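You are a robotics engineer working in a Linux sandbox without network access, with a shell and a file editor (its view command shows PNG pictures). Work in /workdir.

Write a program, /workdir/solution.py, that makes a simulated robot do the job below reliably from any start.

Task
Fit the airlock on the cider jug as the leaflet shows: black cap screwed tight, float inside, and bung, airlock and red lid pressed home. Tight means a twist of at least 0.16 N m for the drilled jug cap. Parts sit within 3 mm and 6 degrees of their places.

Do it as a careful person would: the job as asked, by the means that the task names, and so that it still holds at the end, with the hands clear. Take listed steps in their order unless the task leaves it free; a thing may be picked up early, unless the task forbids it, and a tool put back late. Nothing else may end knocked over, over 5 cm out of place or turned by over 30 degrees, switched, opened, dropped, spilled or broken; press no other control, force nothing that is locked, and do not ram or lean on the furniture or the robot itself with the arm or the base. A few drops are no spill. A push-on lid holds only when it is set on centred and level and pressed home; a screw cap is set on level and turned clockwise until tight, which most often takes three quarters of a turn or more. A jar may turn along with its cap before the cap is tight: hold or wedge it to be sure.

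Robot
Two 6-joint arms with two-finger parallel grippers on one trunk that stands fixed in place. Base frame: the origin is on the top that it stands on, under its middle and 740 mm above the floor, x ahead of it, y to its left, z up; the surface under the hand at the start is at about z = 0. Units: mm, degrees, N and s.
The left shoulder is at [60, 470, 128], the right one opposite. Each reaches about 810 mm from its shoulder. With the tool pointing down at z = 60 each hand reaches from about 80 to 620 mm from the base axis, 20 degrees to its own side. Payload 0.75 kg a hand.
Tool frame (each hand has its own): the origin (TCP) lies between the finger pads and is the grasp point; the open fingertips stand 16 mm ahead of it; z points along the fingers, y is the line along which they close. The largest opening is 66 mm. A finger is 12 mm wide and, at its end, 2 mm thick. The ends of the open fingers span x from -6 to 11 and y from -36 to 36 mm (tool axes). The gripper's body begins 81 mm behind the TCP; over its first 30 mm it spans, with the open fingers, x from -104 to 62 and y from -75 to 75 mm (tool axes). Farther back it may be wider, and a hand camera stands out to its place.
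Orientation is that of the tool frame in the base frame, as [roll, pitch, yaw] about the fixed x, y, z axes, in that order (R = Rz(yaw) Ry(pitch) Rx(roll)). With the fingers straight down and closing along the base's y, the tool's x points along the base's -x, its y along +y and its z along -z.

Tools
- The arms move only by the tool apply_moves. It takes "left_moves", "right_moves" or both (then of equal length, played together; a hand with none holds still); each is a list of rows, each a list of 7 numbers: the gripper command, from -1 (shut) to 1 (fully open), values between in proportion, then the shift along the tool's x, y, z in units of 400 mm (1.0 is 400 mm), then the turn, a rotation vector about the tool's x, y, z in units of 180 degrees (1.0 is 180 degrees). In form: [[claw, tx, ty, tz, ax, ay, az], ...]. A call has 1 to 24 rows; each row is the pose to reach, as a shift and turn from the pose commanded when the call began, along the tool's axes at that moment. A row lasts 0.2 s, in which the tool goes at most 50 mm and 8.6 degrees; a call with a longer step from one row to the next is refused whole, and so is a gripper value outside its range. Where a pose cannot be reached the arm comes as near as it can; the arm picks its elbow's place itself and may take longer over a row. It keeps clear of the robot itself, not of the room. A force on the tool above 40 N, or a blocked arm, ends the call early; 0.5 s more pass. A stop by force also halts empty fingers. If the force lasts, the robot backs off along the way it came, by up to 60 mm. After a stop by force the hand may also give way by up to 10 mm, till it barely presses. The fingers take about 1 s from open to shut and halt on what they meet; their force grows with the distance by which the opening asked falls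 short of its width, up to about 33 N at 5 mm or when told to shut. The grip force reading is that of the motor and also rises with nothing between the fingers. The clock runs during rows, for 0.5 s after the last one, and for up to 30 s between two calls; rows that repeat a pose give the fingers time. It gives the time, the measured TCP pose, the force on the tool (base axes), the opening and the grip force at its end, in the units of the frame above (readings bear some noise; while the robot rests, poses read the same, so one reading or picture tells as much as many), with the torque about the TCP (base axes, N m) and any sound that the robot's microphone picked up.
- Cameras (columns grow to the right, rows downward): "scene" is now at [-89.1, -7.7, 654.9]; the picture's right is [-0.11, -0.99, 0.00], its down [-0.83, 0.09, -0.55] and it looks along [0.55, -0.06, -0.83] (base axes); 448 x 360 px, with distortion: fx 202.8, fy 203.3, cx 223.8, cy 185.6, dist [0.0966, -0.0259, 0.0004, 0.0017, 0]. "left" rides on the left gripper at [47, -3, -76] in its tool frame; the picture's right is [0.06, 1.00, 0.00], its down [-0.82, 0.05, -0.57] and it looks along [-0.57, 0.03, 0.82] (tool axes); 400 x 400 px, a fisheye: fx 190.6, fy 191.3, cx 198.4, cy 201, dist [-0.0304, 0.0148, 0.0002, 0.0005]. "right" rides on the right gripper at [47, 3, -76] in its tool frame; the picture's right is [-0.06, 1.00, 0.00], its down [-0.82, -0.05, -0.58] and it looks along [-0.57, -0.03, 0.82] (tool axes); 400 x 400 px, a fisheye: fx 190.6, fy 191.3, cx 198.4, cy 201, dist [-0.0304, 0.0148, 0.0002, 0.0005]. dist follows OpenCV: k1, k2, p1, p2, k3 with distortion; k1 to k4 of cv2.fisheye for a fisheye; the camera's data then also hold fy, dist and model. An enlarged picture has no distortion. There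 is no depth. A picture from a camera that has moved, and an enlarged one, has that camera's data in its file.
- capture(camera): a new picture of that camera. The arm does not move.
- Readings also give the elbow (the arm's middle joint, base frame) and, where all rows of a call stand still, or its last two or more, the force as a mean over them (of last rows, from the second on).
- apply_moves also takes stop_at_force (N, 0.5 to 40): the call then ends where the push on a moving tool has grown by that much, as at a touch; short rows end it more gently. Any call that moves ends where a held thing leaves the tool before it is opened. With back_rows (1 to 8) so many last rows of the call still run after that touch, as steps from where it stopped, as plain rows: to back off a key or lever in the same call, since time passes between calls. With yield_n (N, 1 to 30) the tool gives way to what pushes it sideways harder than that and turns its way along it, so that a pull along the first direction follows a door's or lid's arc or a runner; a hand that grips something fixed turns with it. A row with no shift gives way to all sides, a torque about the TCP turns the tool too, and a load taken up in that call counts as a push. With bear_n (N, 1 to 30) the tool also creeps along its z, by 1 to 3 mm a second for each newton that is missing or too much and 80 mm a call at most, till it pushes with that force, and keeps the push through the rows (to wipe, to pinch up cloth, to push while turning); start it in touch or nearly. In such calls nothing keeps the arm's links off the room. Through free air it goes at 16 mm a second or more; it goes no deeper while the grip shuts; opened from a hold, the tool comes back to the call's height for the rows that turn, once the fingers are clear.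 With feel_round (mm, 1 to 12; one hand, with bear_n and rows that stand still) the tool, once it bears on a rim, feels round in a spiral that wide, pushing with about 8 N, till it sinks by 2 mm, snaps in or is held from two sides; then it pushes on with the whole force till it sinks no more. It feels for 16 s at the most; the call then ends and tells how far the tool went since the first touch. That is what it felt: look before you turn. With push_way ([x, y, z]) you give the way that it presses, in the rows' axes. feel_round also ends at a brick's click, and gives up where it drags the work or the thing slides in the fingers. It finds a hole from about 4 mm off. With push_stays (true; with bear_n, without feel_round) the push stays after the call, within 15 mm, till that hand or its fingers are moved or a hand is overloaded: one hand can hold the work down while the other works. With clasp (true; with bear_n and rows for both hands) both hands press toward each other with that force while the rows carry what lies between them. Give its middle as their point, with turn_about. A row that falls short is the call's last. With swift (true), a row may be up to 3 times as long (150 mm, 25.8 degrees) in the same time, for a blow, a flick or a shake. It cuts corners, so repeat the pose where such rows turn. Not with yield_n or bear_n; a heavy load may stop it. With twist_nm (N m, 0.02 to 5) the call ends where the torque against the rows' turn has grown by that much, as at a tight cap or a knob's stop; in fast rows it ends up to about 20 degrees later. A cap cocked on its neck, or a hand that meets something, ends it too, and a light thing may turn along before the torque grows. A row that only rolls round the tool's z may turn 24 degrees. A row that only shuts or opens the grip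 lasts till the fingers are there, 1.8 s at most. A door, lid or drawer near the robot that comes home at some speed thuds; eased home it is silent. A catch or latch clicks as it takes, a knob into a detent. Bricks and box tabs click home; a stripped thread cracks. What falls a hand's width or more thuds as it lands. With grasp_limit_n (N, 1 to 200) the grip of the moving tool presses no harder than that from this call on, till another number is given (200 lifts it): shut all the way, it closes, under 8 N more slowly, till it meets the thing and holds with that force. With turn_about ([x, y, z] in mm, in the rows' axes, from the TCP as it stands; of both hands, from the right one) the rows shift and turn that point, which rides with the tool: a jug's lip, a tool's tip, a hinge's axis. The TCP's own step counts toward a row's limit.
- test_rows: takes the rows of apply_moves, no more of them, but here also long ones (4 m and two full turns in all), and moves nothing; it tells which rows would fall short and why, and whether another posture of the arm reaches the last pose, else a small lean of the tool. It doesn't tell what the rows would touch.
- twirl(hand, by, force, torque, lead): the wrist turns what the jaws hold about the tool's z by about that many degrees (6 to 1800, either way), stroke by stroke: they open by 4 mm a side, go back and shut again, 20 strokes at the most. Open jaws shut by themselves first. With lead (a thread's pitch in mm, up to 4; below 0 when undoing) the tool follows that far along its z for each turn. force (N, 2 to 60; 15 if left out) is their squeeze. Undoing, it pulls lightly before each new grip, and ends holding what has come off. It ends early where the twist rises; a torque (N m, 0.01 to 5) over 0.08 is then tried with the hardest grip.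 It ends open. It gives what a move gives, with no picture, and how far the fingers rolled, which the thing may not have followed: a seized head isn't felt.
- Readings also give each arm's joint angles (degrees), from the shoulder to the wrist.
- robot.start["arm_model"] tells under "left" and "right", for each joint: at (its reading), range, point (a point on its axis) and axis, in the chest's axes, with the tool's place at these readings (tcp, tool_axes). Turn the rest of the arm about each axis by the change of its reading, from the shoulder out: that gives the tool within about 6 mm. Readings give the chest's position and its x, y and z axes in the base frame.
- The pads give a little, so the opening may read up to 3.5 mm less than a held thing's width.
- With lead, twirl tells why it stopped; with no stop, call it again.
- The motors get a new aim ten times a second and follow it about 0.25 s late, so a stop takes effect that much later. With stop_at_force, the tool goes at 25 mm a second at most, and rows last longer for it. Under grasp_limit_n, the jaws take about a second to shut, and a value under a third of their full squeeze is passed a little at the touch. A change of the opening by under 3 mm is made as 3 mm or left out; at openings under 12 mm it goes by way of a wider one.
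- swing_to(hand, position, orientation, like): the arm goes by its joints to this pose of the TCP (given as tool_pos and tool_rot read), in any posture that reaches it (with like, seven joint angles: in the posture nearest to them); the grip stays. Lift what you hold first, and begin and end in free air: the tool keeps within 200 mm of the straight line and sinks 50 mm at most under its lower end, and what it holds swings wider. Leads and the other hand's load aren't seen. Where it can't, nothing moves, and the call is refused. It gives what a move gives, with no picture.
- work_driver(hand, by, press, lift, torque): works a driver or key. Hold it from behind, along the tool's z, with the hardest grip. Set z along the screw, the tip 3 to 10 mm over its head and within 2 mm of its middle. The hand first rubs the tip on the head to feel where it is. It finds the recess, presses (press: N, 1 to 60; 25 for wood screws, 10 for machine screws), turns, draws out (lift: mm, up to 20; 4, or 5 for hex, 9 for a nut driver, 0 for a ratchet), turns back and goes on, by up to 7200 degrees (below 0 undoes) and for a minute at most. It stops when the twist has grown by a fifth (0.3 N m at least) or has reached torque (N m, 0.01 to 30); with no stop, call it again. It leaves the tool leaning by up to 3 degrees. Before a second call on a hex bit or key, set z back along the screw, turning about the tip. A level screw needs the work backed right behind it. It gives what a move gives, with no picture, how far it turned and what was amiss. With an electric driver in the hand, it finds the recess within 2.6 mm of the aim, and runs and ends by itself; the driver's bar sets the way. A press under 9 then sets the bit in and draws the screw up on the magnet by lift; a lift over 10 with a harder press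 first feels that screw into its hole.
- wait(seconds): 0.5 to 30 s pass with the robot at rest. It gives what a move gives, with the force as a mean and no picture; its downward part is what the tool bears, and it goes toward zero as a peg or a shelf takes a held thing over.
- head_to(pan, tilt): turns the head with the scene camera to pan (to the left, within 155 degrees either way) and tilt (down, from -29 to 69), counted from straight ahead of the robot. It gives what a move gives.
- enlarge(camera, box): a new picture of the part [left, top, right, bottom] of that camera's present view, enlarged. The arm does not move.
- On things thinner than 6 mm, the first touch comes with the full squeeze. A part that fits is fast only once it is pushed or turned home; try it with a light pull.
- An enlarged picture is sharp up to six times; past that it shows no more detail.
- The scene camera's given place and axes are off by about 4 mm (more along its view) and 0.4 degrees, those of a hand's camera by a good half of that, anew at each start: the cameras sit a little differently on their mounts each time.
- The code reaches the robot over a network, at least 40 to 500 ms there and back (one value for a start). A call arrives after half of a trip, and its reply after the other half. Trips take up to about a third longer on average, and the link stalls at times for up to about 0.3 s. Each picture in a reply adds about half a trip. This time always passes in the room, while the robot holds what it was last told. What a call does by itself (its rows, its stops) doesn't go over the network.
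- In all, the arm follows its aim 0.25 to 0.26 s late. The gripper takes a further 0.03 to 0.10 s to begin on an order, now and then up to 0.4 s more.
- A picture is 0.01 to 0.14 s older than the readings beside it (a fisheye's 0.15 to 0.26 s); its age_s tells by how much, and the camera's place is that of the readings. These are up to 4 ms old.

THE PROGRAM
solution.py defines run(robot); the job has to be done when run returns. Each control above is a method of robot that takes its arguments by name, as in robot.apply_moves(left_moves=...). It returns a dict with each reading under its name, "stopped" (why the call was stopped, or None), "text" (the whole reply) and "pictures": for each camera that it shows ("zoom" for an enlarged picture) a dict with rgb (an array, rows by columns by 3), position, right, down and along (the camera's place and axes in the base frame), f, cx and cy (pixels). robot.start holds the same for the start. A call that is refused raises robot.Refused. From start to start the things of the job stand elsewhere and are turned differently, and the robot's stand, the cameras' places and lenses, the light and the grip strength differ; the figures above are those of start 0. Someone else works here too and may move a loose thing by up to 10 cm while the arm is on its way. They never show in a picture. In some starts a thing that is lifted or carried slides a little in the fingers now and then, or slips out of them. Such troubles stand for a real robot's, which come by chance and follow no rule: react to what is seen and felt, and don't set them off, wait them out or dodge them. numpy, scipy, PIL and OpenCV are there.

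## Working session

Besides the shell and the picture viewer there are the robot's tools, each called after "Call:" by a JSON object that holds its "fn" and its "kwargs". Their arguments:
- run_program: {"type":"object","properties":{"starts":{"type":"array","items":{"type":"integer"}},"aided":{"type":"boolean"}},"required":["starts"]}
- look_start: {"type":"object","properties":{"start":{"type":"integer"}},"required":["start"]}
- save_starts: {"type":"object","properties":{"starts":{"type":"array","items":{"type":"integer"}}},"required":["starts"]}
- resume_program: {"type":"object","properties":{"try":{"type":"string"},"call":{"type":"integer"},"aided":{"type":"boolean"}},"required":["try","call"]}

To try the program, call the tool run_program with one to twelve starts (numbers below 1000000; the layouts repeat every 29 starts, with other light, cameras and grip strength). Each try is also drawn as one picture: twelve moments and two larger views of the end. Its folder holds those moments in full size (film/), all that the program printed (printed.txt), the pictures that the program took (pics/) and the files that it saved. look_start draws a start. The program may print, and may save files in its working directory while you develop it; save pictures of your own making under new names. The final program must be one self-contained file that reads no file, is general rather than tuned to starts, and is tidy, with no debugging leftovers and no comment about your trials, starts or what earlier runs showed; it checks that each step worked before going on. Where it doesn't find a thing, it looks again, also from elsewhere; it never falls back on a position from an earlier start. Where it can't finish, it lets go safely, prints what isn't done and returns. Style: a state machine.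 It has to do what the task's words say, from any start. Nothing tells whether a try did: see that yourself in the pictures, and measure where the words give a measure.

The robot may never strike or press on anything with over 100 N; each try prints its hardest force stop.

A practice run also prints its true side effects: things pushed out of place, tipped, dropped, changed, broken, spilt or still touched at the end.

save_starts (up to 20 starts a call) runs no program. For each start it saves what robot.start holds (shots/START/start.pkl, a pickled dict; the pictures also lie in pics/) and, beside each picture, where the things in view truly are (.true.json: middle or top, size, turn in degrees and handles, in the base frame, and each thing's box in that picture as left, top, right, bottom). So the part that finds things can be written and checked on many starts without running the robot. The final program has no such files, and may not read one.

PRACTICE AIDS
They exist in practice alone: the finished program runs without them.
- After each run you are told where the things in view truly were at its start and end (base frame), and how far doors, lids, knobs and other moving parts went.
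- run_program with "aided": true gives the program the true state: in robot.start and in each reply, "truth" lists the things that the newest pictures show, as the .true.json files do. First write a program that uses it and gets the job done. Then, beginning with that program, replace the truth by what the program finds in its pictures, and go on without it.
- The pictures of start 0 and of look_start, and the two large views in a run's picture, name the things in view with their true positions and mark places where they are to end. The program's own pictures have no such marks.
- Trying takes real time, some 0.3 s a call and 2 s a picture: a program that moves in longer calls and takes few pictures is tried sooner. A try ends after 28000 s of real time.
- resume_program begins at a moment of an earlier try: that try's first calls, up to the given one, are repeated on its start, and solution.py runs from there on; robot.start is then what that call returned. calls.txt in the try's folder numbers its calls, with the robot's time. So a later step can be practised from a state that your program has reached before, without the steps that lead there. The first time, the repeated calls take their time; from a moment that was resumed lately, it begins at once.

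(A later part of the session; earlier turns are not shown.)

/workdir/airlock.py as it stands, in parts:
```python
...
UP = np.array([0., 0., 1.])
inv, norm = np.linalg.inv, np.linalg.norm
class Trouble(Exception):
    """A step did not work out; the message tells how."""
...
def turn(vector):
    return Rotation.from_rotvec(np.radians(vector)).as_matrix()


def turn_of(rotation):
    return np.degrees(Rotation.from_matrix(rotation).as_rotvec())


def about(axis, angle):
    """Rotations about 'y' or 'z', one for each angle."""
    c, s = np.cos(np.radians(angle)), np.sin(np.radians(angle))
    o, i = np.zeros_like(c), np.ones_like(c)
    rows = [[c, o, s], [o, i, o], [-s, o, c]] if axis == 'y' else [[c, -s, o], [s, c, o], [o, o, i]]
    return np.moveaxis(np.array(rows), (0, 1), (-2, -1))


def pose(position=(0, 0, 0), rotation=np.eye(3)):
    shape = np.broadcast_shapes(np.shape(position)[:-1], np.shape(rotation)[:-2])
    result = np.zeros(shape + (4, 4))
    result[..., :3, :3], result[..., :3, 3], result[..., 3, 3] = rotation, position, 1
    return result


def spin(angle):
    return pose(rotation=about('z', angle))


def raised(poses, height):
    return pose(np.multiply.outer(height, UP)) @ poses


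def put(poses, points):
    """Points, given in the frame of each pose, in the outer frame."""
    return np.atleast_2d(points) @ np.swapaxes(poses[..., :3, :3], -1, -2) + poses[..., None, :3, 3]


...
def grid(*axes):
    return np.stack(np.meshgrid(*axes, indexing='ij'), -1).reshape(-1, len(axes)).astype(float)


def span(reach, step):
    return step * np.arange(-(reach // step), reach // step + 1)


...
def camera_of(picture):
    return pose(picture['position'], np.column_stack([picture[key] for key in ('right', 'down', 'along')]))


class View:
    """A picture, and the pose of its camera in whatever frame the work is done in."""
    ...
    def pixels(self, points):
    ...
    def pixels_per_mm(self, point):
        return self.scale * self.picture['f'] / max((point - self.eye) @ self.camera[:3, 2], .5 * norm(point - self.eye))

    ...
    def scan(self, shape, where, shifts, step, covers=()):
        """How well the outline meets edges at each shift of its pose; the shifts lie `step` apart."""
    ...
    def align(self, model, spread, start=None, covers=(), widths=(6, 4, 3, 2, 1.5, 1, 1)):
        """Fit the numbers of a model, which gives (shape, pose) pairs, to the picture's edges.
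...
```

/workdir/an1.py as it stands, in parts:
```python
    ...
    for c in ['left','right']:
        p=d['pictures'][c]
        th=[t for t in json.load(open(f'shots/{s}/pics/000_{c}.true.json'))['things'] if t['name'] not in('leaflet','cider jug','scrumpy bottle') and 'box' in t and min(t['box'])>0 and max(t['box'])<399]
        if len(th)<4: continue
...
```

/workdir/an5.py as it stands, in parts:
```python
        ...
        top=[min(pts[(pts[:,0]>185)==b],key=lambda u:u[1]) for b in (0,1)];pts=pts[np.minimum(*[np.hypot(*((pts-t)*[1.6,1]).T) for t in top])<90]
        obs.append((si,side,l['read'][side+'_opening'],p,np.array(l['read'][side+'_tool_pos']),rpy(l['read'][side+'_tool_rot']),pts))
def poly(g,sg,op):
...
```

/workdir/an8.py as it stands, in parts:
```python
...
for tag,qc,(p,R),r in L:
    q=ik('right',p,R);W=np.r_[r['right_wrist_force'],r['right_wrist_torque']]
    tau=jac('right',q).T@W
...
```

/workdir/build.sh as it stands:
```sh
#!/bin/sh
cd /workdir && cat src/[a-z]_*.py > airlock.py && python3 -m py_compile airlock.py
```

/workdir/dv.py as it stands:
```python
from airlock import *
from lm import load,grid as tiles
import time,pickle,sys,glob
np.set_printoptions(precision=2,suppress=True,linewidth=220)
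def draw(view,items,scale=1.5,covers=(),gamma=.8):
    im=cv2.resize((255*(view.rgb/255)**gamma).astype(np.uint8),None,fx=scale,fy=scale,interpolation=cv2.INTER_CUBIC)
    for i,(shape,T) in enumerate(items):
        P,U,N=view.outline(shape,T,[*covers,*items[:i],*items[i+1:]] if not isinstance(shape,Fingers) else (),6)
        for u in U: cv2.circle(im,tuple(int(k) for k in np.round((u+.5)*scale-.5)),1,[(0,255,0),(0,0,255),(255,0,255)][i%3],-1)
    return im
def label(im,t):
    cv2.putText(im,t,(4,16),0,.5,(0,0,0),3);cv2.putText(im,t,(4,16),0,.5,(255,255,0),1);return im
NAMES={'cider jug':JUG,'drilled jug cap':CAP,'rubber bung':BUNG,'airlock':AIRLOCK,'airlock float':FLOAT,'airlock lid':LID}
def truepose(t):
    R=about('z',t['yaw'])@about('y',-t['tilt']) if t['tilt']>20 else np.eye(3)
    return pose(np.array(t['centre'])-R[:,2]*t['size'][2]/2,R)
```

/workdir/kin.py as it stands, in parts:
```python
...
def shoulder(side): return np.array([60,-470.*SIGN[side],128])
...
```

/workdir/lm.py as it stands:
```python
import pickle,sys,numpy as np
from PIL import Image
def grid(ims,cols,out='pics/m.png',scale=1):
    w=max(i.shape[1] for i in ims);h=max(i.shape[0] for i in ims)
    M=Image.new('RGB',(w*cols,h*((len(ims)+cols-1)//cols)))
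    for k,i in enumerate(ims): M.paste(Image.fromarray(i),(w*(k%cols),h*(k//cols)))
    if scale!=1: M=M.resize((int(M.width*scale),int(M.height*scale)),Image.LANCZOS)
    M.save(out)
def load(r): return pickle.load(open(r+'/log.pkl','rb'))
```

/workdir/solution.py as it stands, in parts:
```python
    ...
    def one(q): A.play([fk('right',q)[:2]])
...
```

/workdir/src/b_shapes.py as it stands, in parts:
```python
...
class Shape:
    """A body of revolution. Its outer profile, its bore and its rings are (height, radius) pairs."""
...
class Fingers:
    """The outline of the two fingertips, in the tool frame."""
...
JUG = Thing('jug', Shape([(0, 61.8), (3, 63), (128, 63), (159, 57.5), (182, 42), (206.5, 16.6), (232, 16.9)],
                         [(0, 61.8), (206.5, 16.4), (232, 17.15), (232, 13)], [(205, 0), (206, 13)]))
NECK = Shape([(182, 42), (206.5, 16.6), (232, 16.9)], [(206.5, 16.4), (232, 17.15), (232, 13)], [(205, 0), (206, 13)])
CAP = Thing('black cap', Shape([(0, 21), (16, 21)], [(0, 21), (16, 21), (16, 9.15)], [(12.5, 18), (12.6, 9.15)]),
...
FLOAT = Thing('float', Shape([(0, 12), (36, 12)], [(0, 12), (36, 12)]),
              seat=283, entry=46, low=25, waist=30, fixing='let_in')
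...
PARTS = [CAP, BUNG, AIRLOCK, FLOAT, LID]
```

View /workdir/pics/m.png

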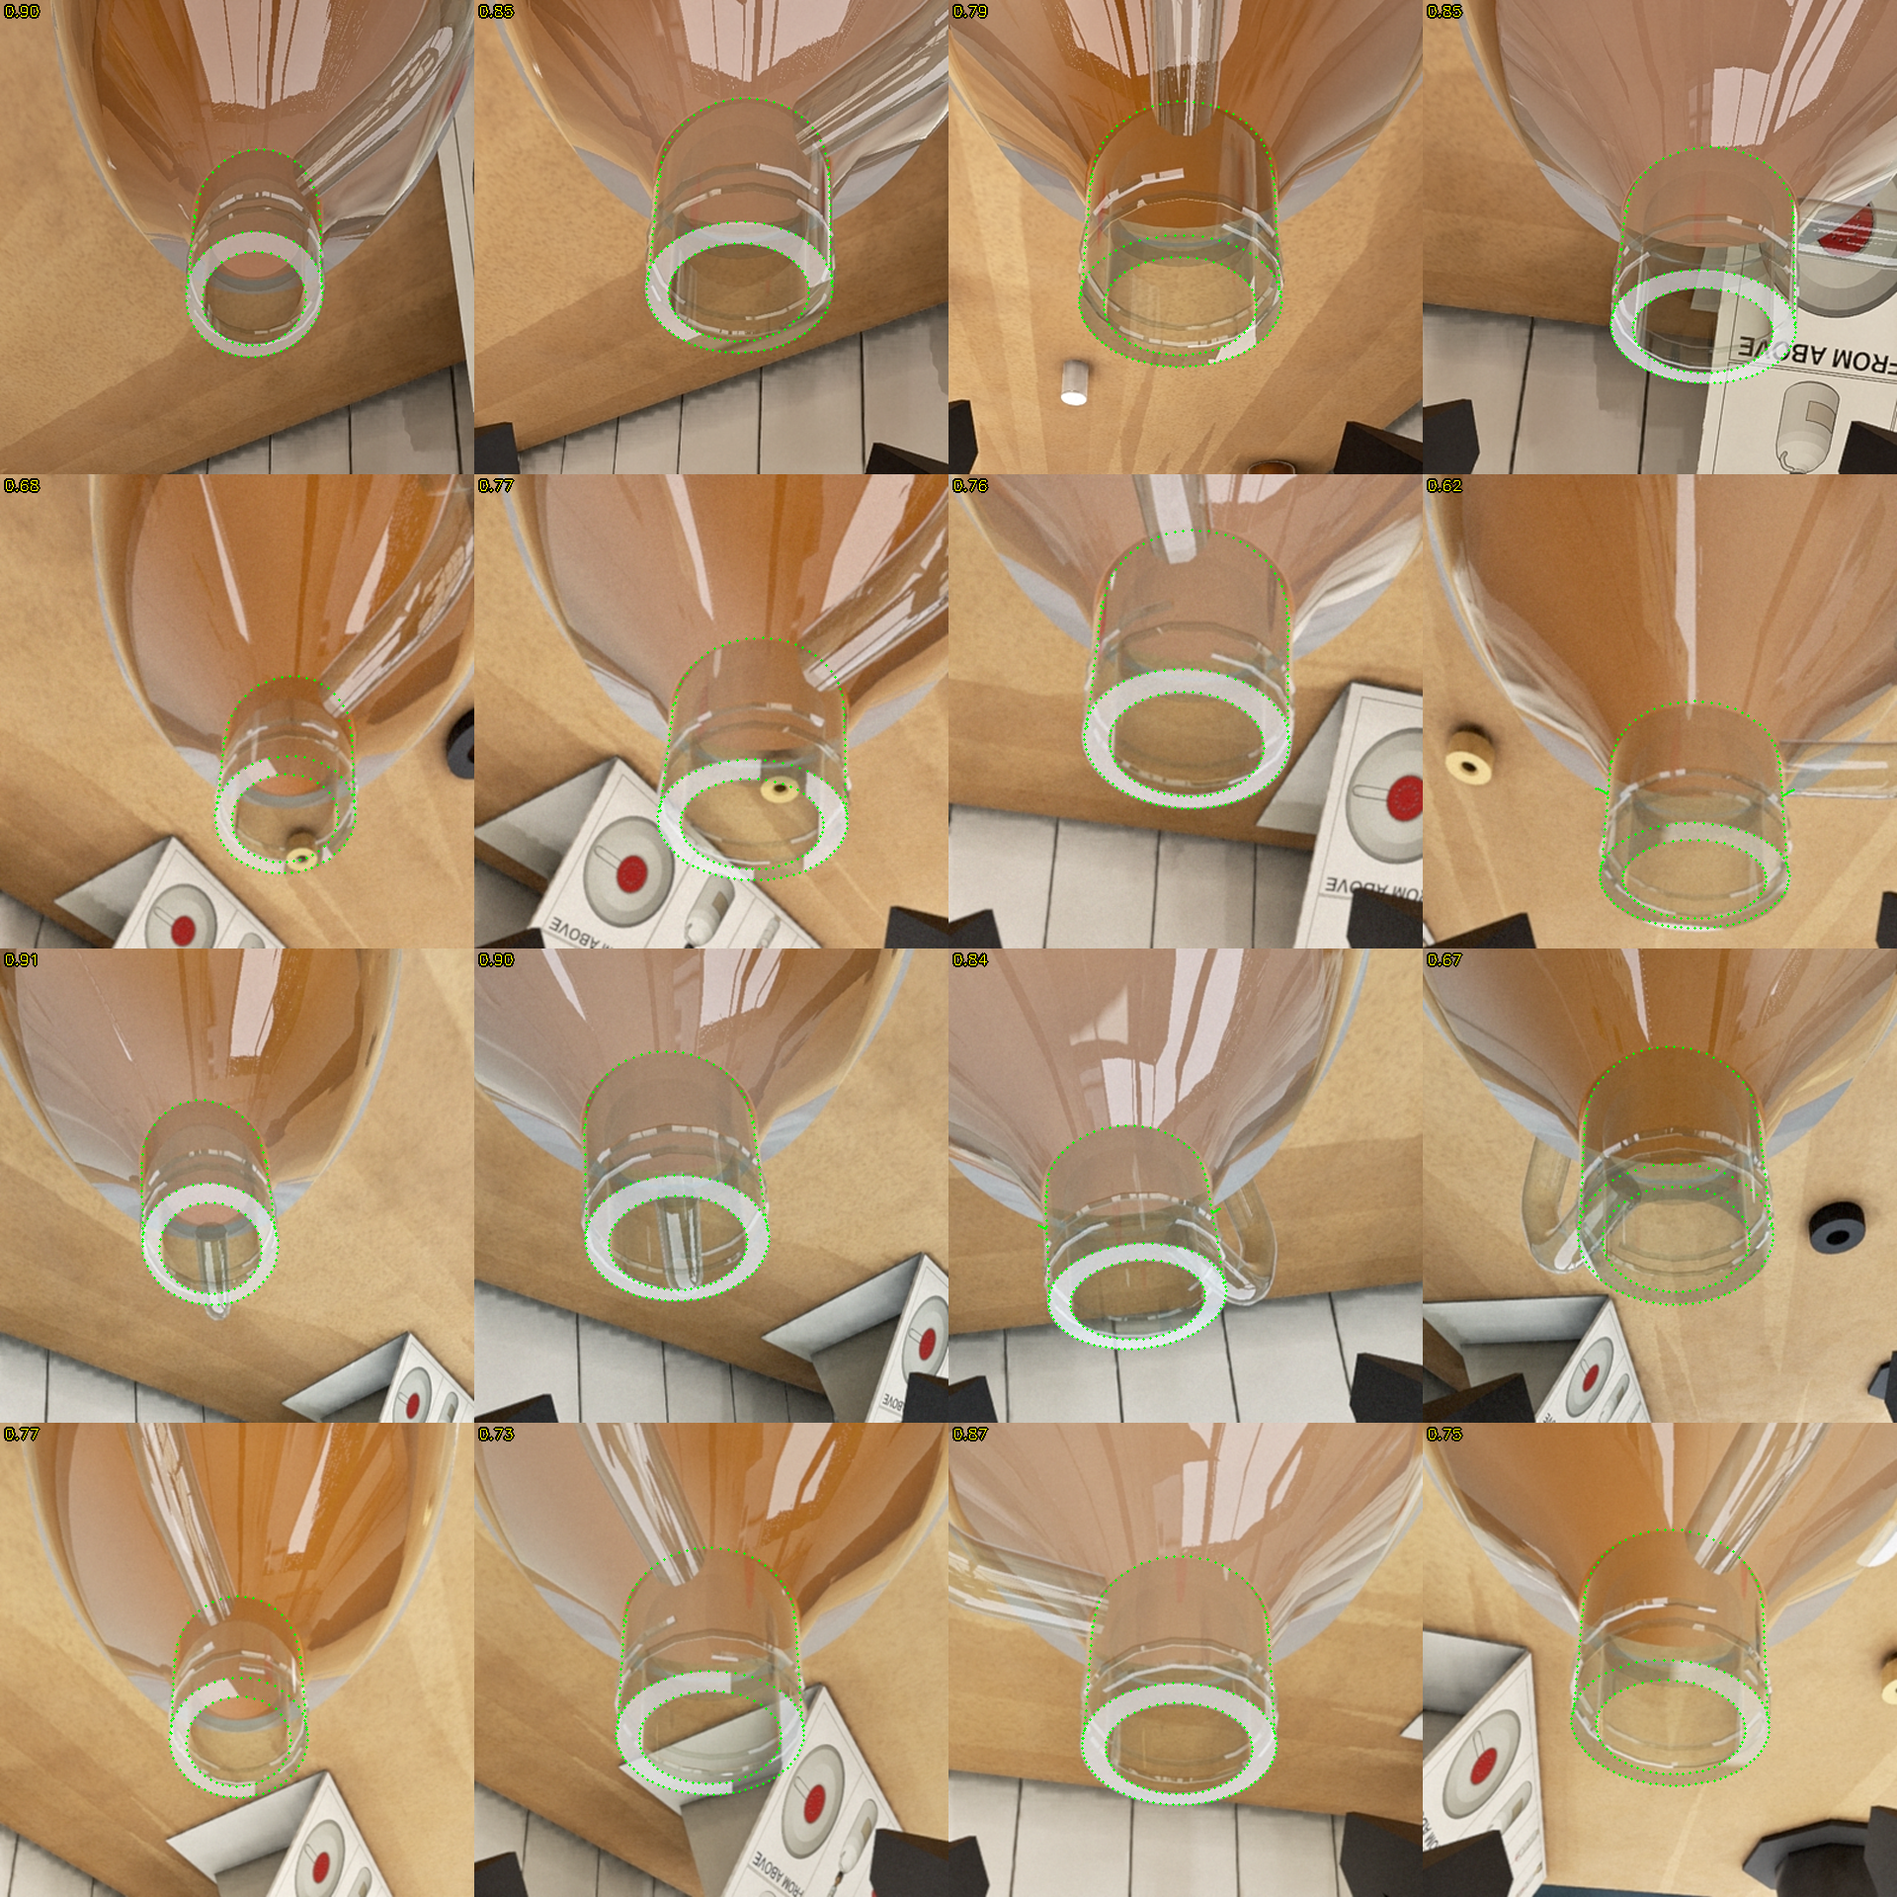

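```bash
cd /workdir/src && cat > d_arm.py <<'EOF'
# ---------------------------------------------------------------- the arms

UPPER_ARM, CRANK, FOREARM, HAND = 305.9, 11.31, 300., 199.7
WIDEST = 66.
# The six joints, from the shoulder out. The limits keep clear of a straight elbow and a straight wrist.
LIMITS = np.array([[-170, -100, 30, -170, 15, -170], [170, 66, 152, 170, 122, 170]])
EASY = np.array([[-120, -80, 55, -70, 35, -110], [120, 50, 135, 70, 105, 110]])
SAG = np.array([0, .8, .6, 0, .1, 0])                  # how far a joint rests beyond its command
PLAY = np.array([.22, .55, .42, .15, .15, .15])        # half the dead band that its friction makes
STIFFNESS = np.array([4.7, 4.7, 4.7, 1.4, 1.4, 1.4])   # N m for a degree


def forward(joints):
    """The tool pose and the elbow, seen from the shoulder."""
    pan, lift, bend, roll, pitch, twist = np.moveaxis(joints, -1, 0)
    elbow = about('z', pan) @ about('y', lift + CRANK) @ UP * UPPER_ARM
    forearm = about('z', pan) @ about('y', lift + bend)
    tool = forearm @ about('z', roll) @ about('y', pitch) @ about('z', twist)
    return pose(elbow + forearm @ UP * FOREARM + tool @ UP * HAND, tool), elbow


def inverse(tool):
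    """The joints for a tool pose seen from the shoulder; out of reach, the elbow comes out straight."""
    x, y, z = np.moveaxis(tool[..., :3, 3] - tool[..., :3, 2] * HAND, -1, 0)
    bend = np.arccos(np.clip((x * x + y * y + z * z - UPPER_ARM ** 2 - FOREARM ** 2) / (2 * UPPER_ARM * FOREARM), -1, 1))
    lift = np.arctan2(np.hypot(x, y), z) - np.arctan2(FOREARM * np.sin(bend), UPPER_ARM + FOREARM * np.cos(bend))
    pan = np.arctan2(y, x)
    wrist = about('y', -np.degrees(lift + bend)) @ about('z', -np.degrees(pan)) @ tool[..., :3, :3]
    joints = [pan, lift, bend, np.arctan2(wrist[..., 1, 2], wrist[..., 0, 2]),
              np.arccos(np.clip(wrist[..., 2, 2], -1, 1)), np.arctan2(wrist[..., 2, 1], -wrist[..., 2, 0])]
    return np.degrees(np.stack(joints, -1)) + [0, -CRANK, CRANK, 0, 0, 0]


def strain(joints):
    """Zero for an easy posture, one for each joint at its limit, endless beyond."""
    share = np.maximum((joints[..., None, :] - EASY) / (LIMITS - EASY), 0).max(-2)
    return np.where(share > 1, np.inf, share ** 2).sum(-1)


class Arm:
    """One arm: it moves by joint postures, makes up for their friction and learns where it truly is."""

    def __init__(self, robot, side):
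        self.robot, self.side = robot, side
        self.shoulder = np.array([60., 470. if side == 'left' else -470., 128.])
        self.errors = np.zeros(9)      # of the six joints' readings and of the shoulder's place
        self.doubt = np.diag([1.5, 1, 1, 2.5, 2.5, 2.5, 2.5, 2.5, 2.5]) ** 2
        self.read(robot.start)
        self.given_mount = inv(self.reading) @ camera_of(robot.start['pictures'][side])
        self.mount = None              # the camera's true pose on the hand, once it is measured
        self.aim, self.aim_known, self.slack = self.joints - SAG, False, np.zeros(6)
        self.opening = WIDEST

    def read(self, reply):
        self.reply = reply
        position, angles, self.force, self.torque, self.gap = [
            np.array(reply[f'{self.side}_{key}']) for key in ('tool_pos', 'tool_rot', 'wrist_force', 'wrist_torque', 'opening')]
        self.reading = pose(position, Rotation.from_euler('xyz', angles, degrees=True).as_matrix())

    @property
    def joints(self):
        return inverse(pose(-self.shoulder) @ self.reading)

    @property
    def tool(self):
        return self.tool_at(self.joints, self.errors)

    def tool_at(self, joints, errors):
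        return pose(self.shoulder + errors[6:]) @ forward(joints + errors[:6])[0]

    def solve(self, tool):
        return inverse(pose(-self.shoulder - self.errors[6:]) @ tool) - self.errors[:6]

    def balls(self, joints, opening, load=()):
        """Centres and radii of balls that fill the arm and its load; the fingers come first."""
        fingers = [(3, way * (opening / 2 + .7 * r), z, r)
                   for z, r in ((11, 4), (0, 7), (-18, 12), (-42, 19)) for way in (-1, 1)]
        hand = np.array([*fingers, (0, -45, -85, 30), (0, 45, -85, 30), (0, 0, -110, 38), (42, 0, -95, 21),
                         (-72, 0, -105, 30), (0, 0, -155, 38), *load])
        tool, elbow = forward(joints + self.errors[:6])
        wrist = tool[..., :3, 3] - tool[..., :3, 2] * HAND
        links = np.stack([elbow + (wrist - elbow) * share for share in (0, .25, .5, .75, 1)], -2)
        return np.concatenate([put(tool, hand[:, :3]), links], -2) + self.shoulder, np.r_[hand[:, 3], [45] * 5]

    # moving

    def play(self, postures, **options):
        """Send postures as rows. Tells whether they all ran."""
        for first in range(0, len(postures), 24):
            chunk = np.array(postures[first:first + 24])
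            steps = inv(forward(self.aim)[0]) @ forward(chunk)[0]
            claw = np.full(len(chunk), 2 * self.opening / WIDEST - 1)
            rows = np.c_[claw, steps[:, :3, 3] / 400, turn_of(steps[:, :3, :3]) / 180]
            before, aimed = self.joints, self.aim
            self.read(self.robot.apply_moves(**{f'{self.side}_moves': rows.tolist()}, **options))
            if self.reply['stopped']:
                self.aim, self.aim_known = self.joints - SAG - self.giving(self.force), False
                self.slack = np.zeros(6)
                return False
            self.aim = chunk[-1]
            self.slack = np.clip(self.slack + self.aim - aimed - self.joints + before, -PLAY, PLAY)
        return True

    def follow(self, corners, step=36., **options):
        """Go through postures in rows of at most `step` mm, starting and ending gently."""
        corners = np.array(corners)
        dense = np.concatenate([np.linspace(a, b, 40, endpoint=False) for a, b in zip(corners, corners[1:])] + [corners[-1:]])
        tools = forward(dense)[0]
        moves = inv(tools[:-1]) @ tools[1:]
        length = np.r_[0, np.cumsum(np.maximum(norm(moves[:, :3, 3], axis=1) / step, norm(turn_of(moves[:, :3, :3]), axis=1) / 7.5))]
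        paces = np.ones(int(length[-1]) + 2)
        paces[[0, -1]] = .5
        marks = np.cumsum(paces) / paces.sum() * length[-1]
        return self.play(np.column_stack([np.interp(marks, length, column) for column in dense.T]), **options)

    def steer(self, goal, step=15.):
        """One short move that aims the true tool at a goal, with the joints' dead band taken up."""
        wanted = self.solve(goal) - self.joints
        if np.abs(wanted).max() > 60 or np.any((self.aim + wanted < LIMITS[0] - 8) | (self.aim + wanted > LIMITS[1] + 3.5)):
            raise Trouble('the place is out of reach')
        start = self.aim + np.where(np.abs(wanted) > .1, np.sign(wanted) * PLAY - self.slack, 0)
        if not self.follow([start, start + wanted], step):
            raise Trouble('the hand was stopped')

    def settle(self, goal, within=.8):
        for _ in range(4):
            self.steer(goal)
            if norm((self.tool - goal)[:3, 3]) < within:
                break

    def set_opening(self, opening):
        if opening != self.opening:
            self.opening = opening
            self.play([self.aim])

    def confirm_aim(self):
        """After a stop, or at the start, the command is only roughly known: set it outright."""
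        if not self.aim_known:
            tool = self.tool_at(self.aim, np.zeros(9))
            self.read(self.robot.swing_to(
                hand=self.side, position=tool[:3, 3].tolist(), like=self.reply[f'{self.side}_joint angles'],
                orientation=Rotation.from_matrix(tool[:3, :3]).as_euler('xyz', degrees=True).tolist()))
            self.aim_known, self.slack = True, np.zeros(6)

    def giving(self, force):
        """How far the soft joints give under a force on the tool."""
        tools = forward(self.joints + np.r_[np.zeros((1, 6)), .01 * np.eye(6)])[0][:, :3, 3]
        return (tools[1:] - tools[0]) / np.radians(.01) / 1000 @ force / STIFFNESS

    def push(self, force):
        """One step toward pushing straight down with a force: no sideways push, which would tip the jug."""
        missing = force * UP - self.force
        missing = np.clip(missing - np.clip(missing, -1, 1) * [1.5, 1.5, 0], -9, 9) * [.6, .6, .9]
        aim = self.aim - self.giving(missing)
        self.play([(self.aim + aim) / 2, aim])
        self.slack = np.zeros(6)

    # seeing

    def zoom(self, box):
        picture = self.robot.enlarge(camera=self.side, box=[int(edge) for edge in box])['pictures']['zoom']
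        self.reading = camera_of(picture) @ inv(self.given_mount)
        return picture

    def measure_mount(self):
        """Find how the camera sits on the hand from where it shows the fingertips."""
        picture, fingers = self.zoom([120, 120, 280, 280]), Fingers(self.gap)
        view, camera = View(picture, self.given_mount), pose(self.given_mount[:3, 3])

        def model(numbers):
            return [(fingers, camera @ pose(numbers[:3], turn(numbers[3:])) @ inv(camera))]

        shifts = grid(*[span(7, 1)] * 3)
        start = [*shifts[view.scan(fingers, pose(), shifts, 1).argmax()], 0, 0, 0]
        numbers, (quality,) = view.align(model, [2.5, 2.5, 2.5, .25, .25, .25], start)
        if quality > .5:
            self.mount = inv(model(numbers)[0][1]) @ self.given_mount

    def look(self, items, margin):
        """A close view of (shape, pose) pairs, with `margin` mm round them."""
        mount = self.given_mount if self.mount is None else self.mount
        whole = View(self.robot.start['pictures'][self.side], self.tool @ mount)
        box = frame_round(whole, items, margin)
        return View(self.zoom(box), self.tool @ mount)

    def learn(self, seen, expected, height):
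        """Refine the arm's errors from a thing seen at one pose that should be at another.

        Gives the thing's pose as it is seen with the refined errors.
        """
        joints, in_hand = self.joints, inv(self.tool) @ seen

        def miss(errors):
            off = self.tool_at(joints, errors) @ in_hand - expected
            return np.r_[off[:3, 3] + height * off[:3, 2], np.degrees(off[:3, 2])]

        residual, noise = miss(self.errors), np.diag([4., 4, 2, 1, 1, 1]) ** 2
        slope = np.column_stack([(miss(self.errors + .01 * e) - residual) / .01 for e in np.eye(9)])
        self.doubt += np.eye(9) * .1 ** 2
        spread = slope @ self.doubt @ slope.T + noise
        surprise = np.maximum(residual ** 2 / np.diag(spread) / 4, 1)
        gain = self.doubt @ slope.T @ inv(spread + np.diag(np.diag(spread) * (surprise ** 2 - 1)))
        self.errors = self.errors - gain @ residual
        self.doubt = self.doubt - gain @ slope @ self.doubt
        return self.tool @ in_hand


def frame_round(view, items, margin):
    """The box of a whole view that holds (shape, pose) pairs with `margin` mm round them."""
    corners = []
    for shape, where in items:
        for z, r in shape.outer:
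            centre = put(where, z * UP)
            reach = (r + margin) * view.pixels_per_mm(centre[0])
            corners += [view.pixels(centre)[0] - reach, view.pixels(centre)[0] + reach]
    low, high, size = np.min(corners, 0), np.max(corners, 0), np.array(view.rgb.shape[1::-1])
    half = size / 2 * np.clip(((high - low) / size).max(), 1 / 6, .7)
    middle = np.clip((low + high) / 2, half, size - half)
    return np.r_[middle - half, middle + half]


EOF
cat > e_room.py <<'EOF'
# ---------------------------------------------------------------- the room

# Upright cylinders (x, y, radius, top): the camera's post and the feet of the arms.
ROBOT = [(0, 0, 38, 800), (60, 470, 95, 30), (60, -470, 95, 30), (60, 470, 55, 170), (60, -470, 55, 170)]
UNSEEN = [(700, 0, 560, 265)]    # stands in for everything until the table has been looked at
MARGIN = 35.                     # kept from everything on the way


def cylinders_of(thing, where):
    if thing is JUG:
        return [(*where[:2, 3], 64, 212), (*where[:2, 3], 22, 232)]
    heights = np.arange(thing.shape.top - 6, 0, -12)
    radii = np.interp(heights, *thing.shape.outer.T)
    rise = 6 * abs(where[2, 2]) + radii * np.sqrt(max(0, 1 - where[2, 2] ** 2))
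    points = put(where, heights[:, None] * UP)
    return np.c_[points[:, :2], radii, points[:, 2] + rise].tolist()


def balls_of(part, held):
    heights = np.arange(6, part.shape.top, 20)
    return np.c_[put(held, heights[:, None] * UP), np.interp(heights, *part.shape.outer.T)].tolist()


def gaps(points, cylinders):
    """The distance from each point to the nearest cylinder."""
    x, y, radius, top = np.transpose(cylinders)
    aside, above = np.hypot(points[..., :1] - x, points[..., 1:2] - y) - radius, points[..., 2:] - top
    return (np.hypot(aside.clip(0), above.clip(0)) + np.maximum(aside, above).clip(None, 0)).min(-1)


def clearance(arm, joints, cylinders, opening, load=()):
    """The least distance of the arm from the cylinders and the table, which the fingers may come near."""
    centres, radii = arm.balls(joints, opening, load)
    over_table = centres[..., 2] + 18 * (np.arange(len(radii)) < 8)
    return (np.minimum(gaps(centres, cylinders), over_table) - radii).min(-1)


def awkwardness(arm, tools, rise, cylinders, opening):
    """The cost of reaching tool poses from `rise` mm above them; endless where it can't be done."""
    low, high = arm.solve(tools), arm.solve(raised(tools, rise))
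    cost = np.maximum(strain(low), strain(high)) + np.where(np.abs(high - low).max(-1) > 45, np.inf, 0)
    cost += .1 * (low[..., 3] / 90) ** 2
    able = np.isfinite(cost)
    room = np.minimum(*[clearance(arm, joints[able], cylinders, opening) for joints in (low, high)])
    cost[able] += np.where(room < 2, np.inf, (np.maximum(20 - room, 0) / 12) ** 2)
    return cost


def route(arm, goal, cylinders, load=()):
    """Postures from the arm's aim to a goal that keep the margin as well as may be."""
    random = np.random.default_rng(0)
    opening = max(arm.opening, arm.gap)
    best = np.linspace(arm.aim, goal, 4)
    for spread in (0, 40, 25, 15, 8, 4):
        paths = np.tile(best, (60 if spread else 1, 1, 1))
        paths[1:, 1:3] += spread * [.6, .6, .8, .5, .5, .3] * random.normal(size=(len(paths) - 1, 2, 6)).cumsum(1)
        paths[:, 1:3] = paths[:, 1:3].clip(*LIMITS)
        samples = np.concatenate([np.linspace(paths[:, i], paths[:, i + 1], 10, axis=1) for i in range(3)], 1)
        room = clearance(arm, samples, cylinders, opening, load)
        tips = forward(samples)[0][..., :3, 3]
        lengths = norm(np.diff(tips, axis=1), axis=-1) + 2 * np.abs(np.diff(samples, axis=1)).max(-1)
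        costs = (lengths * (1 + (np.maximum(MARGIN - room[:, 1:], 0) / 8) ** 2)).sum(1)
        best, room = paths[costs.argmin()], room[costs.argmin()]
        if not spread and room.min() > MARGIN:
            break
    if room.min() < min(room[0], room[-1], 15) - 8:
        raise Trouble('there is no clear way')
    return best


EOF
sed -i 's/spread \* \[.6, .6, .8, .5, .5, .3\] \* random.normal(size=(len(paths) - 1, 2, 6)).cumsum(1)/random.normal(size=(len(paths) - 1, 2, 6)).cumsum(1) * [.6, .6, .8, .5, .5, .3] * spread/' e_room.py
python3 - <<'EOF'
import re
s=open('b_shapes.py').read()
s=s.replace("NECK = Shape([(182, 42), (206.5, 16.6), (232, 16.9)], [(206.5, 16.4), (232, 17.15), (232, 13)], [(205, 0), (206, 13)])","NECK = Shape([(206.5, 16.6), (232, 16.9)], [(206.5, 16.4), (232, 17.15), (232, 13)], [(0, 13)])")
open('b_shapes.py','w').write(s)
EOF
cat > g_job.py <<'EOF'
# ---------------------------------------------------------------- the job

HOVER = 55.                       # how far over a part the hand first looks at it
SPINS = np.arange(0., 360., 10.)
PRESS = 32.                       # N: seats any push fit, and stays under the arm's overload stop


def tool_rotation(pitch):
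    """The fingers lean from straight down toward +x, with the camera on the lower side."""
    return about('y', -pitch) @ np.diag([-1., 1., -1.])


def standing_grip(part, pitch):
    """The tool's pose in the frame of a standing part: its axis runs through the fingers' lower corner."""
    rotation = tool_rotation(pitch)
    corner, tip = rotation @ [8.6, 0, 16], rotation @ [8.6 - 5 * max(0, 1 - pitch / 45), 0, 16]
    return pose([-tip[0], 0, part.low - corner[2]], rotation)


def lying_grip(part, pitch):
    """The tool's pose in the frame of a lying part: the fingertips reach 9 mm past its axis."""
    rotation = tool_rotation(pitch)
    return pose(part.waist * UP - rotation @ [3, 0, 7], rotation)


def lies(where):
    return abs(where[2, 2]) < .7


def resting(part, centre, axis):
    """The pose of a part that rests with its middle at a place and its axis about as given."""
    if abs(axis[2]) < .7:
        rotation = about('z', np.degrees(np.arctan2(axis[1], axis[0]))) @ about('y', 90)
    else:
        rotation = np.eye(3)
    return pose(centre - rotation[:, 2] * part.shape.middle, rotation)


class Job:
    """The state machine. Each state is a method that gives the name of the next one."""

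    def __init__(self, robot):
        self.robot = robot
        self.arms = [Arm(robot, side) for side in ('left', 'right')]
        self.arm = self.arms[0]
        self.where = {}             # each thing's pose, as last seen
        self.surveyed = {}          # each thing's pose, as the survey found it
        self.clutter = UNSEEN
        self.done = []              # the parts that are fitted
        self.grip = None            # the tool's pose in the frame of the part to be picked
        self.held = None            # the held part's pose in the tool frame

    @property
    def part(self):
        return PARTS[len(self.done)]

    @property
    def width(self):
        return 2 * self.part.shape.radius

    @property
    def wide(self):
        """The opening with which the fingers go round the part."""
        return min(self.width + 20, WIDEST)

    def seat(self, part):
        return raised(self.where[JUG], part.seat)

    def obstacles(self, without=None):
        cylinders = ROBOT + self.clutter
        for thing, where in self.where.items():
            if thing is not without:
                cylinders = cylinders + cylinders_of(thing, self.seat(thing) if thing in self.done else where)
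        return cylinders

    # moving about

    def travel(self, arm, goal):
        load = balls_of(self.part, self.held) if self.held is not None and arm is self.arm else ()
        if not arm.follow(route(arm, goal, self.obstacles(self.part if load else None), load)):
            raise Trouble('the hand was stopped on its way')
        arm.confirm_aim()

    def park(self, arm):
        goal = np.array([np.sign(arm.shoulder[1]) * 30, -35, 95, 0, 105, 0])
        if np.abs(arm.aim - goal).max() > 3:
            self.travel(arm, goal)

    def hover(self, tool):
        """Bring the working hand to a pose, with the other one out of the way."""
        for arm in self.arms:
            if arm is not self.arm:
                self.park(arm)
        self.travel(self.arm, self.arm.solve(tool) - SAG)

    # seeing with the hand

    def sight(self, thing, shape, guess, reach):
        """Where the working hand sees a thing that should be near a guess."""
        arm = self.arm
        view = arm.look([(shape, guess)], reach)
        covers = [] if self.held is None else [(self.part.shape, arm.tool @ self.held)]
        tilt = .7 + np.sqrt(np.diag(arm.doubt)[3:5].max())
        seen, quality = view.locate(shape, guess, (reach, reach, .7 * reach), tilt, covers)
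        if quality < .5:
            raise Trouble(f'the {thing.name} is not where it was')
        return seen

    def sight_part(self, reach):
        part = self.part
        seen = self.sight(part, part.shape, self.where[part], reach)
        seen = self.arm.learn(seen, self.surveyed[part], part.shape.middle)
        self.where[part] = resting(part, put(seen, part.shape.middle * UP)[0], seen[:3, 2])

    def sight_jug(self, reach):
        """Find the jug by the topmost thing on it."""
        top = [JUG, *[part for part in self.done if part is not FLOAT]][-1]
        shape = NECK if top is JUG else top.shape
        seen = self.sight(top, shape, self.seat(top), reach)
        seen = self.arm.learn(seen, raised(self.surveyed[JUG], top.seat), shape.top)
        self.where[JUG] = pose(put(seen, shape.top * UP)[0] - (top.seat + shape.top) * UP)

    def sight_load(self):
        """Find how the part sits in the fingers."""
        arm, shape = self.arm, self.part.shape
        if abs(arm.gap - self.width + 1.5) > 4:
            self.held = None
            raise Trouble(f'the {self.part.name} is not in the fingers')
        view = arm.look([(shape, arm.tool @ self.held)], 10)
        seen, quality = view.locate(shape, arm.tool @ self.held, (6, 6, 6), 5)
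        if quality < .4:
            raise Trouble(f'the {self.part.name} sits badly in the fingers')
        self.held = inv(arm.tool) @ seen

    # planning

    def grips(self, where):
        """The ways to take the part at a pose, each with a cost: (cost, grip, spins)."""
        if lies(where):
            return [(((pitch - 62) / 30) ** 2, lying_grip(self.part, pitch), np.array([0., -10, 10])) for pitch in (55, 62, 70, 80, 90)]
        return [(((pitch - 40) / 25) ** 2, standing_grip(self.part, pitch), SPINS) for pitch in range(25, 56, 5)]

    def easiest(self, arm, where, grip, spins, rise, without):
        costs = awkwardness(arm, where @ spin(spins) @ grip, rise, self.obstacles(without), self.wide)
        return costs.min(), spin(spins[costs.argmin()]) @ grip

    def fitting(self, arm, grip):
        """The cost of bringing the part home by a grip, and the tool's pose on the seated part."""
        mouth = raised(self.seat(self.part), self.part.entry - min(self.part.entry, 18))
        return self.easiest(arm, mouth, grip, SPINS, 45, self.part)

    def direct_ways(self, where):
        for arm in self.arms:
            for cost, grip, spins in self.grips(where):
                taking, turned = self.easiest(arm, where, grip, spins, HOVER, self.part)
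                if np.isfinite(taking):
                    yield cost + taking + self.fitting(arm, grip)[0], arm, turned

    # the states

    def plan(self):
        cost, self.arm, self.grip = min(self.direct_ways(self.where[self.part]), key=lambda way: way[0], default=(np.inf, None, None))
        if not np.isfinite(cost):
            raise Trouble('no way')
        return 'pick'

    def pick(self):
        arm, part = self.arm, self.part
        arm.opening = WIDEST if arm.mount is None else self.wide
        self.hover(raised(self.where[part] @ self.grip, HOVER))
        if arm.mount is None:
            arm.measure_mount()
        self.sight_part(24)
        arm.opening = self.wide
        arm.steer(raised(self.where[part] @ self.grip, 26))
        self.sight_part(8)
        arm.settle(self.where[part] @ self.grip)
        self.held = inv(arm.tool) @ self.where[part]
        arm.set_opening(0)
        arm.steer(raised(arm.tool, HOVER))
        self.sight_load()
        return 'carry'

    def carry(self):
        arm, part = self.arm, self.part
        cost, grip = self.fitting(arm, upright_grip(self.held))
        self.facing = grip @ self.held
        self.hover(self.over_seat(part.entry + 30))
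        self.sight_jug(20)
        return 'set_on'

    def over_seat(self, height):
        """The tool pose that holds the part straight over its seat."""
        return raised(self.seat(self.part), height) @ self.facing @ inv(self.held)

    def height(self):
        """How far the held part is over its seat."""
        return (self.arm.tool @ self.held - self.seat(self.part))[2, 3]

    def set_on(self):
        arm, part = self.arm, self.part
        self.sight_load()
        arm.settle(self.over_seat(part.entry + 12))
        self.sight_jug(6)
        arm.settle(self.over_seat(part.entry + 4), .5)
        self.sight_jug(4)
        arm.settle(self.over_seat(part.entry + 2), .5)
        if part is FLOAT:
            return part.fixing
        self.lower()
        return part.fixing

    def lower(self):
        """Let the held part down in small steps until something bears it."""
        owed = 0
        while owed < 3.5 and self.height() > -5:
            before = self.height()
            self.arm.steer(self.over_seat(before - 2))
            owed = max(0, owed + 1.7 - (before - self.height()))

    def bear(self, force):
        """Push down with a force until it is reached and the hand sinks no more."""
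        for _ in range(12):
            before = self.arm.tool[2, 3]
            self.arm.push(force)
            if abs(self.arm.force[2] - force) < 2 and abs(self.arm.tool[2, 3] - before) < .4:
                break

    def let_go(self, rise=40):
        self.arm.set_opening(self.wide)
        self.held = None
        self.arm.steer(raised(self.arm.tool, rise))


def upright_grip(held):
    """The tool's pose in the frame of a held part, spun so that the fingers lean toward +x."""
    grip = inv(held)
    return spin(np.degrees(np.arctan2(grip[0, 1], grip[1, 1]))) @ grip


EOF
cd /workdir && ./build.sh && cat > dev.py <<'EOF'
"""development harness: logging, overlays, truth survey, checkpoints"""
import sys,pickle,time,os
import airlock
from dv import *
class Spy:
    def __init__(s,robot,n=0):
        s.r=robot;s.start=robot.start;s.Refused=robot.Refused;s.n=n;s.log=[];s.truth={};s.note(robot.start)
    def note(s,rep):
        for t in rep.get('truth') or []: s.truth[t['name']]=t
        if rep.get('clock') is not None: s.clock=rep['clock']
    def __getattr__(s,name):
        f=getattr(s.r,name)
        def g(**k):
            rep=f(**k);s.n+=1;s.note(rep)
            s.log.append((s.n,name,k,{a:b for a,b in rep.items() if a not in('pictures','text')}))
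            if rep.get('stopped'): print(f'   !! call {s.n} stopped:',rep['stopped'])
            if 'sound' in rep.get('text','') or 'heard' in rep.get('text',''): print(f'   !! call {s.n}',[l for l in rep['text'].split('\n') if 'sound' in l or 'heard' in l])
            return rep
        return g
FITS=[];SPY=[None]
def shape_name(shape):
    for t in [JUG,*PARTS]:
        if t.shape is shape: return t.name
    return 'neck' if shape is NECK else 'other'
_locate=View.locate
def locate(self,shape,guess,reach,tilt,covers=(),**k):
    T,q=_locate(self,shape,guess,reach,tilt,covers,**k)
    d=put(T,shape.middle*UP)[0]-put(guess,shape.middle*UP)[0]
    if SPY[0] is not None:
        print(f'   fit#{len(FITS)} {shape_name(shape)} q={q:.2f} shift',d.round(1),'tilt',np.degrees(T[:3,2]-guess[:3,2]).round(1))
        FITS.append(dict(n=SPY[0].n,pic=self.picture,camera=self.camera,name=shape_name(shape),guess=guess,T=T,q=q,reach=reach,tilt=tilt,covers=[(shape_name(a),b) for a,b in covers]))
    return T,q
View.locate=locate
def save(job):
    pickle.dump(dict(fits=FITS,calls=job.robot.log),open('log.pkl','wb'))
class Pickler(pickle.Pickler):
    def persistent_id(s,o):
        if isinstance(o,Spy): return 'spy'
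        if isinstance(o,Thing): return o.name
def checkpoint(job,state):
    with open(f'cp_{job.robot.n:03d}_{state}.pkl','wb') as f: Pickler(f).dump((job.__dict__,state,job.robot.n,job.robot.start,job.robot.truth))
def restore(cls,robot,path):
    spy=Spy(robot);SPY[0]=spy
    class U(pickle.Unpickler):
        def persistent_load(s,i): return spy if i=='spy' else {t.name:t for t in [JUG,*PARTS]}[i]
    job=cls.__new__(cls);job.__dict__,state,spy.n,spy.start,spy.truth=U(open(path,'rb')).load()
    return job,state
def truth_survey(job):
    for n,t in job.robot.truth.items():
        if n in NAMES and NAMES[n] not in job.done:
            T=truepose(t);th=NAMES[n];job.where[th]=job.surveyed[th]=resting(th,put(T,th.shape.middle*UP)[0],T[:3,2])
    job.clutter=[]
    for n,t in job.robot.truth.items():
        c=np.array(t['centre'])
        if n=='airlock block': job.clutter.append((c[0],c[1],48,26))
        if n=='scrumpy bottle': job.clutter.append((c[0],c[1],40,250))
        if n=='leaflet':
            R=about('z',t['yaw'])
            for a in np.arange(-180,181,45): job.clutter+=[(*(c+R@[a,-56,0])[:2],42,110),(*(c+R@[a,0,0])[:2],50,265)]
EOF
cat > fits.py <<'EOF'
from dv import *
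SH={t.name:t.shape for t in [JUG,*PARTS]};SH['neck']=NECK
def show(run,idx=None,cols=5,scale=.95,out='pics/m.png'):
    F=load(run)['fits'];ims=[]
    for i in (idx if idx is not None else range(len(F))):
        f=F[i];v=View(f['pic'],f['camera'])
        ims.append(label(draw(v,[(SH[f['name']],f['T'])] if f['name'] in SH else [],scale,[(SH[a],b) for a,b in f['covers']]),f"#{i} c{f['n']} {f['name']} {f['q']:.2f}"))
    tiles(ims,cols,out)
if __name__=='__main__':
    show(sys.argv[1],eval(sys.argv[2]) if len(sys.argv)>2 else None,*[eval(a) for a in sys.argv[3:]])
EOF
cat > t2.py <<'EOF'
from dev import *
class R:
    Refused=Exception
for s in range(29):
    r=R();r.start=pickle.load(open(f'shots/{s}/start.pkl','rb'))
    import json;r.start['truth']=json.load(open(f'shots/{s}/pics/000_scene.true.json'))['things']
    job=Job(Spy(r));truth_survey(job);out=[];t=time.time()
    for p in PARTS:
        c,a,g=min(job.direct_ways(job.where[p]),key=lambda w:w[0],default=(np.inf,None,None))
        out.append(f'{a.side[0]} {c:4.1f} p{np.degrees(np.arccos(-g[2,2])):.0f}' if np.isfinite(c) else '----------');job.done.append(p)
    print(s,' | '.join(out),round(time.time()-t,1))
EOF
python3 t2.py
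```

```text
0 l  1.1 p40 | l  1.1 p40 | r  2.4 p90 | l  1.9 p55 | l  0.5 p35 0.2
1 l  1.1 p35 | l  1.1 p40 | l  0.8 p62 | l  2.0 p55 | ---------- 0.1
2 l  1.1 p40 | l  1.1 p40 | r  0.0 p62 | r  0.6 p45 | r  0.6 p40 0.1
3 l  1.4 p40 | l  1.1 p40 | l  0.0 p62 | l  1.0 p55 | r  1.9 p55 0.1
4 r  1.0 p40 | ---------- | r  0.3 p70 | r  1.1 p40 | r  0.6 p35 0.1
5 r  1.1 p40 | l  1.3 p50 | r  1.6 p62 | r  0.5 p40 | r  0.5 p40 0.1
6 l  1.3 p35 | l  1.2 p35 | r  0.0 p62 | l  0.5 p40 | l  0.5 p40 0.1
7 l  1.5 p35 | l  1.7 p40 | l  0.1 p62 | l  0.5 p40 | l  0.5 p40 0.1
8 r  1.1 p35 | r  1.1 p40 | l  0.4 p70 | r  0.5 p40 | r  0.8 p35 0.1
9 l  1.4 p35 | l  1.1 p40 | r  0.0 p62 | r  0.6 p45 | r  0.7 p45 0.1
10 l  1.1 p35 | l  1.1 p40 | r  0.2 p70 | l  2.0 p55 | l  0.5 p40 0.1
11 l  1.1 p40 | l  1.2 p35 | l  0.1 p70 | l  0.6 p50 | ---------- 0.1
12 l  1.6 p45 | r  1.1 p40 | l  0.0 p62 | r  0.9 p45 | r  0.6 p45 0.2
13 l  1.2 p35 | l  1.2 p35 | l  0.4 p62 | l  0.5 p40 | l  0.5 p35 0.2
14 l  1.1 p35 | l  1.2 p35 | r  0.3 p62 | l  0.5 p40 | l  1.4 p55 0.2
15 r  1.0 p40 | l  1.1 p40 | r  0.1 p62 | r  1.3 p55 | r  0.9 p50 0.1
16 l  1.6 p40 | l  1.3 p35 | l  0.0 p62 | r  1.3 p55 | l  0.5 p40 0.1
17 l  1.1 p35 | l  1.2 p35 | r  0.2 p70 | l  0.5 p40 | l  0.7 p45 0.1
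18 l  1.1 p40 | r  1.1 p40 | r  0.0 p62 | r  0.5 p40 | r  0.5 p40 0.2
19 r  1.1 p35 | l  1.2 p35 | r  0.0 p62 | r  0.6 p40 | r  0.6 p40 0.2
20 r  1.1 p40 | l  1.1 p40 | l  0.9 p80 | r  1.3 p50 | l  0.6 p30 0.1
21 l  1.1 p40 | l  1.2 p35 | r  0.0 p62 | l  0.5 p40 | l  1.4 p45 0.1
22 l  1.2 p35 | l  1.4 p40 | r  0.1 p62 | l  0.5 p45 | l  0.5 p40 0.1
23 r  1.1 p40 | r  1.1 p40 | r  0.1 p55 | r  0.5 p40 | r  0.5 p40 0.1
24 l  1.1 p40 | l  1.4 p35 | r  0.1 p62 | r  0.5 p40 | r  0.7 p35 0.1
25 l  1.1 p35 | l  1.1 p40 | ---------- | l  0.5 p40 | ---------- 0.1
26 l  1.1 p40 | r  1.1 p35 | r  0.0 p62 | r  0.5 p40 | r  0.5 p35 0.1
27 l  1.1 p40 | r  1.1 p40 | r  0.0 p62 | r  0.8 p45 | l  0.6 p45 0.1
28 r  1.1 p40 | l  1.1 p40 | r  0.2 p70 | r  0.8 p40 | r  0.6 p40 0.1
```

```bash
cd /workdir && cat > solution.py <<'EOF'
import sys; sys.path.insert(0,'/workdir')
from dev import *
class X(Job):
    def say(s,tag):
        a=s.arm;print(f'{tag:10s} c{s.robot.n} t{s.robot.clock:.0f}','gap',a.gap,'F',a.force,'T',a.torque,'q',a.joints.round(0),'lag',(a.aim-a.joints).round(1),*(('off',(a.tool@s.held-s.seat(s.part))[:3,3].round(1)) if s.held is not None else ()))
    def scene(s,tag):
        s.robot.capture(camera='scene');print('   truth',tag,[(t['centre'],t['yaw'],t['tilt']) for n,t in s.robot.truth.items() if n in('cider jug','drilled jug cap')])
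    def stroke(s):
        arm=s.arm;centre=pose(s.where[JUG][:3,3]);start=inv(centre)@arm.tool
        for k in range(24):
            tools=centre@spin(-(15*k+np.array([0,5,10,15.])))@raised(start,arm.tool[2,3]-centre[2,3]-start[2,3])
            Q=arm.solve(tools)
            if not np.isfinite(strain(Q)).all() or strain(Q).max()>1.2: break
            way=np.clip((Q[-1]-Q[0])/.5,-1,1)
            arm.play(Q[1:]-SAG+way*PLAY-arm.giving(6*UP));s.say(f'turn {15*k+15}')
        s.scene('after stroke');s.bear(0);s.say('unload');s.let_go()
    def screw(s):
        arm=s.arm;s.say('contact');s.scene('on');s.bear(8);s.say('bear');s.stroke()
        for i in range(4):
            best=None
            for pitch in (0,10,20,30,40,50):
                g=standing_grip(CAP,pitch);c=awkwardness(arm,s.seat(CAP)@spin(SPINS)@g,35,s.obstacles(CAP),s.wide)
                for k in range(36):
                    n=0
                    while n<30 and c[(k-n)%36]<2.2: n+=1
                    if best is None or n>best[0]: best=n,pitch,spin(SPINS[k])@g
            print('regrip',best[:2]);g=best[2];arm.opening=s.wide
            s.hover(raised(s.seat(CAP)@g,35));s.done.append(CAP);s.sight_jug(12);print('   jug z',s.where[JUG][2,3],'err',arm.errors);s.done.pop()
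            arm.settle(s.seat(CAP)@g);s.held=inv(arm.tool)@s.seat(CAP);arm.set_opening(0);s.say('grip');s.stroke()
def run(robot):
    job=X(Spy(robot));SPY[0]=job.robot;truth_survey(job)
    try:
        for a in job.arms: job.park(a)
        state='plan'
        while state:
            checkpoint(job,state);job.say('> '+state);state=getattr(job,state)()
            print('   errors',job.arm.errors,'mount',None if job.arm.mount is None else (job.arm.mount-job.arm.given_mount)[:3,3])
    finally: save(job)
EOF
```

```text
(no output)
```

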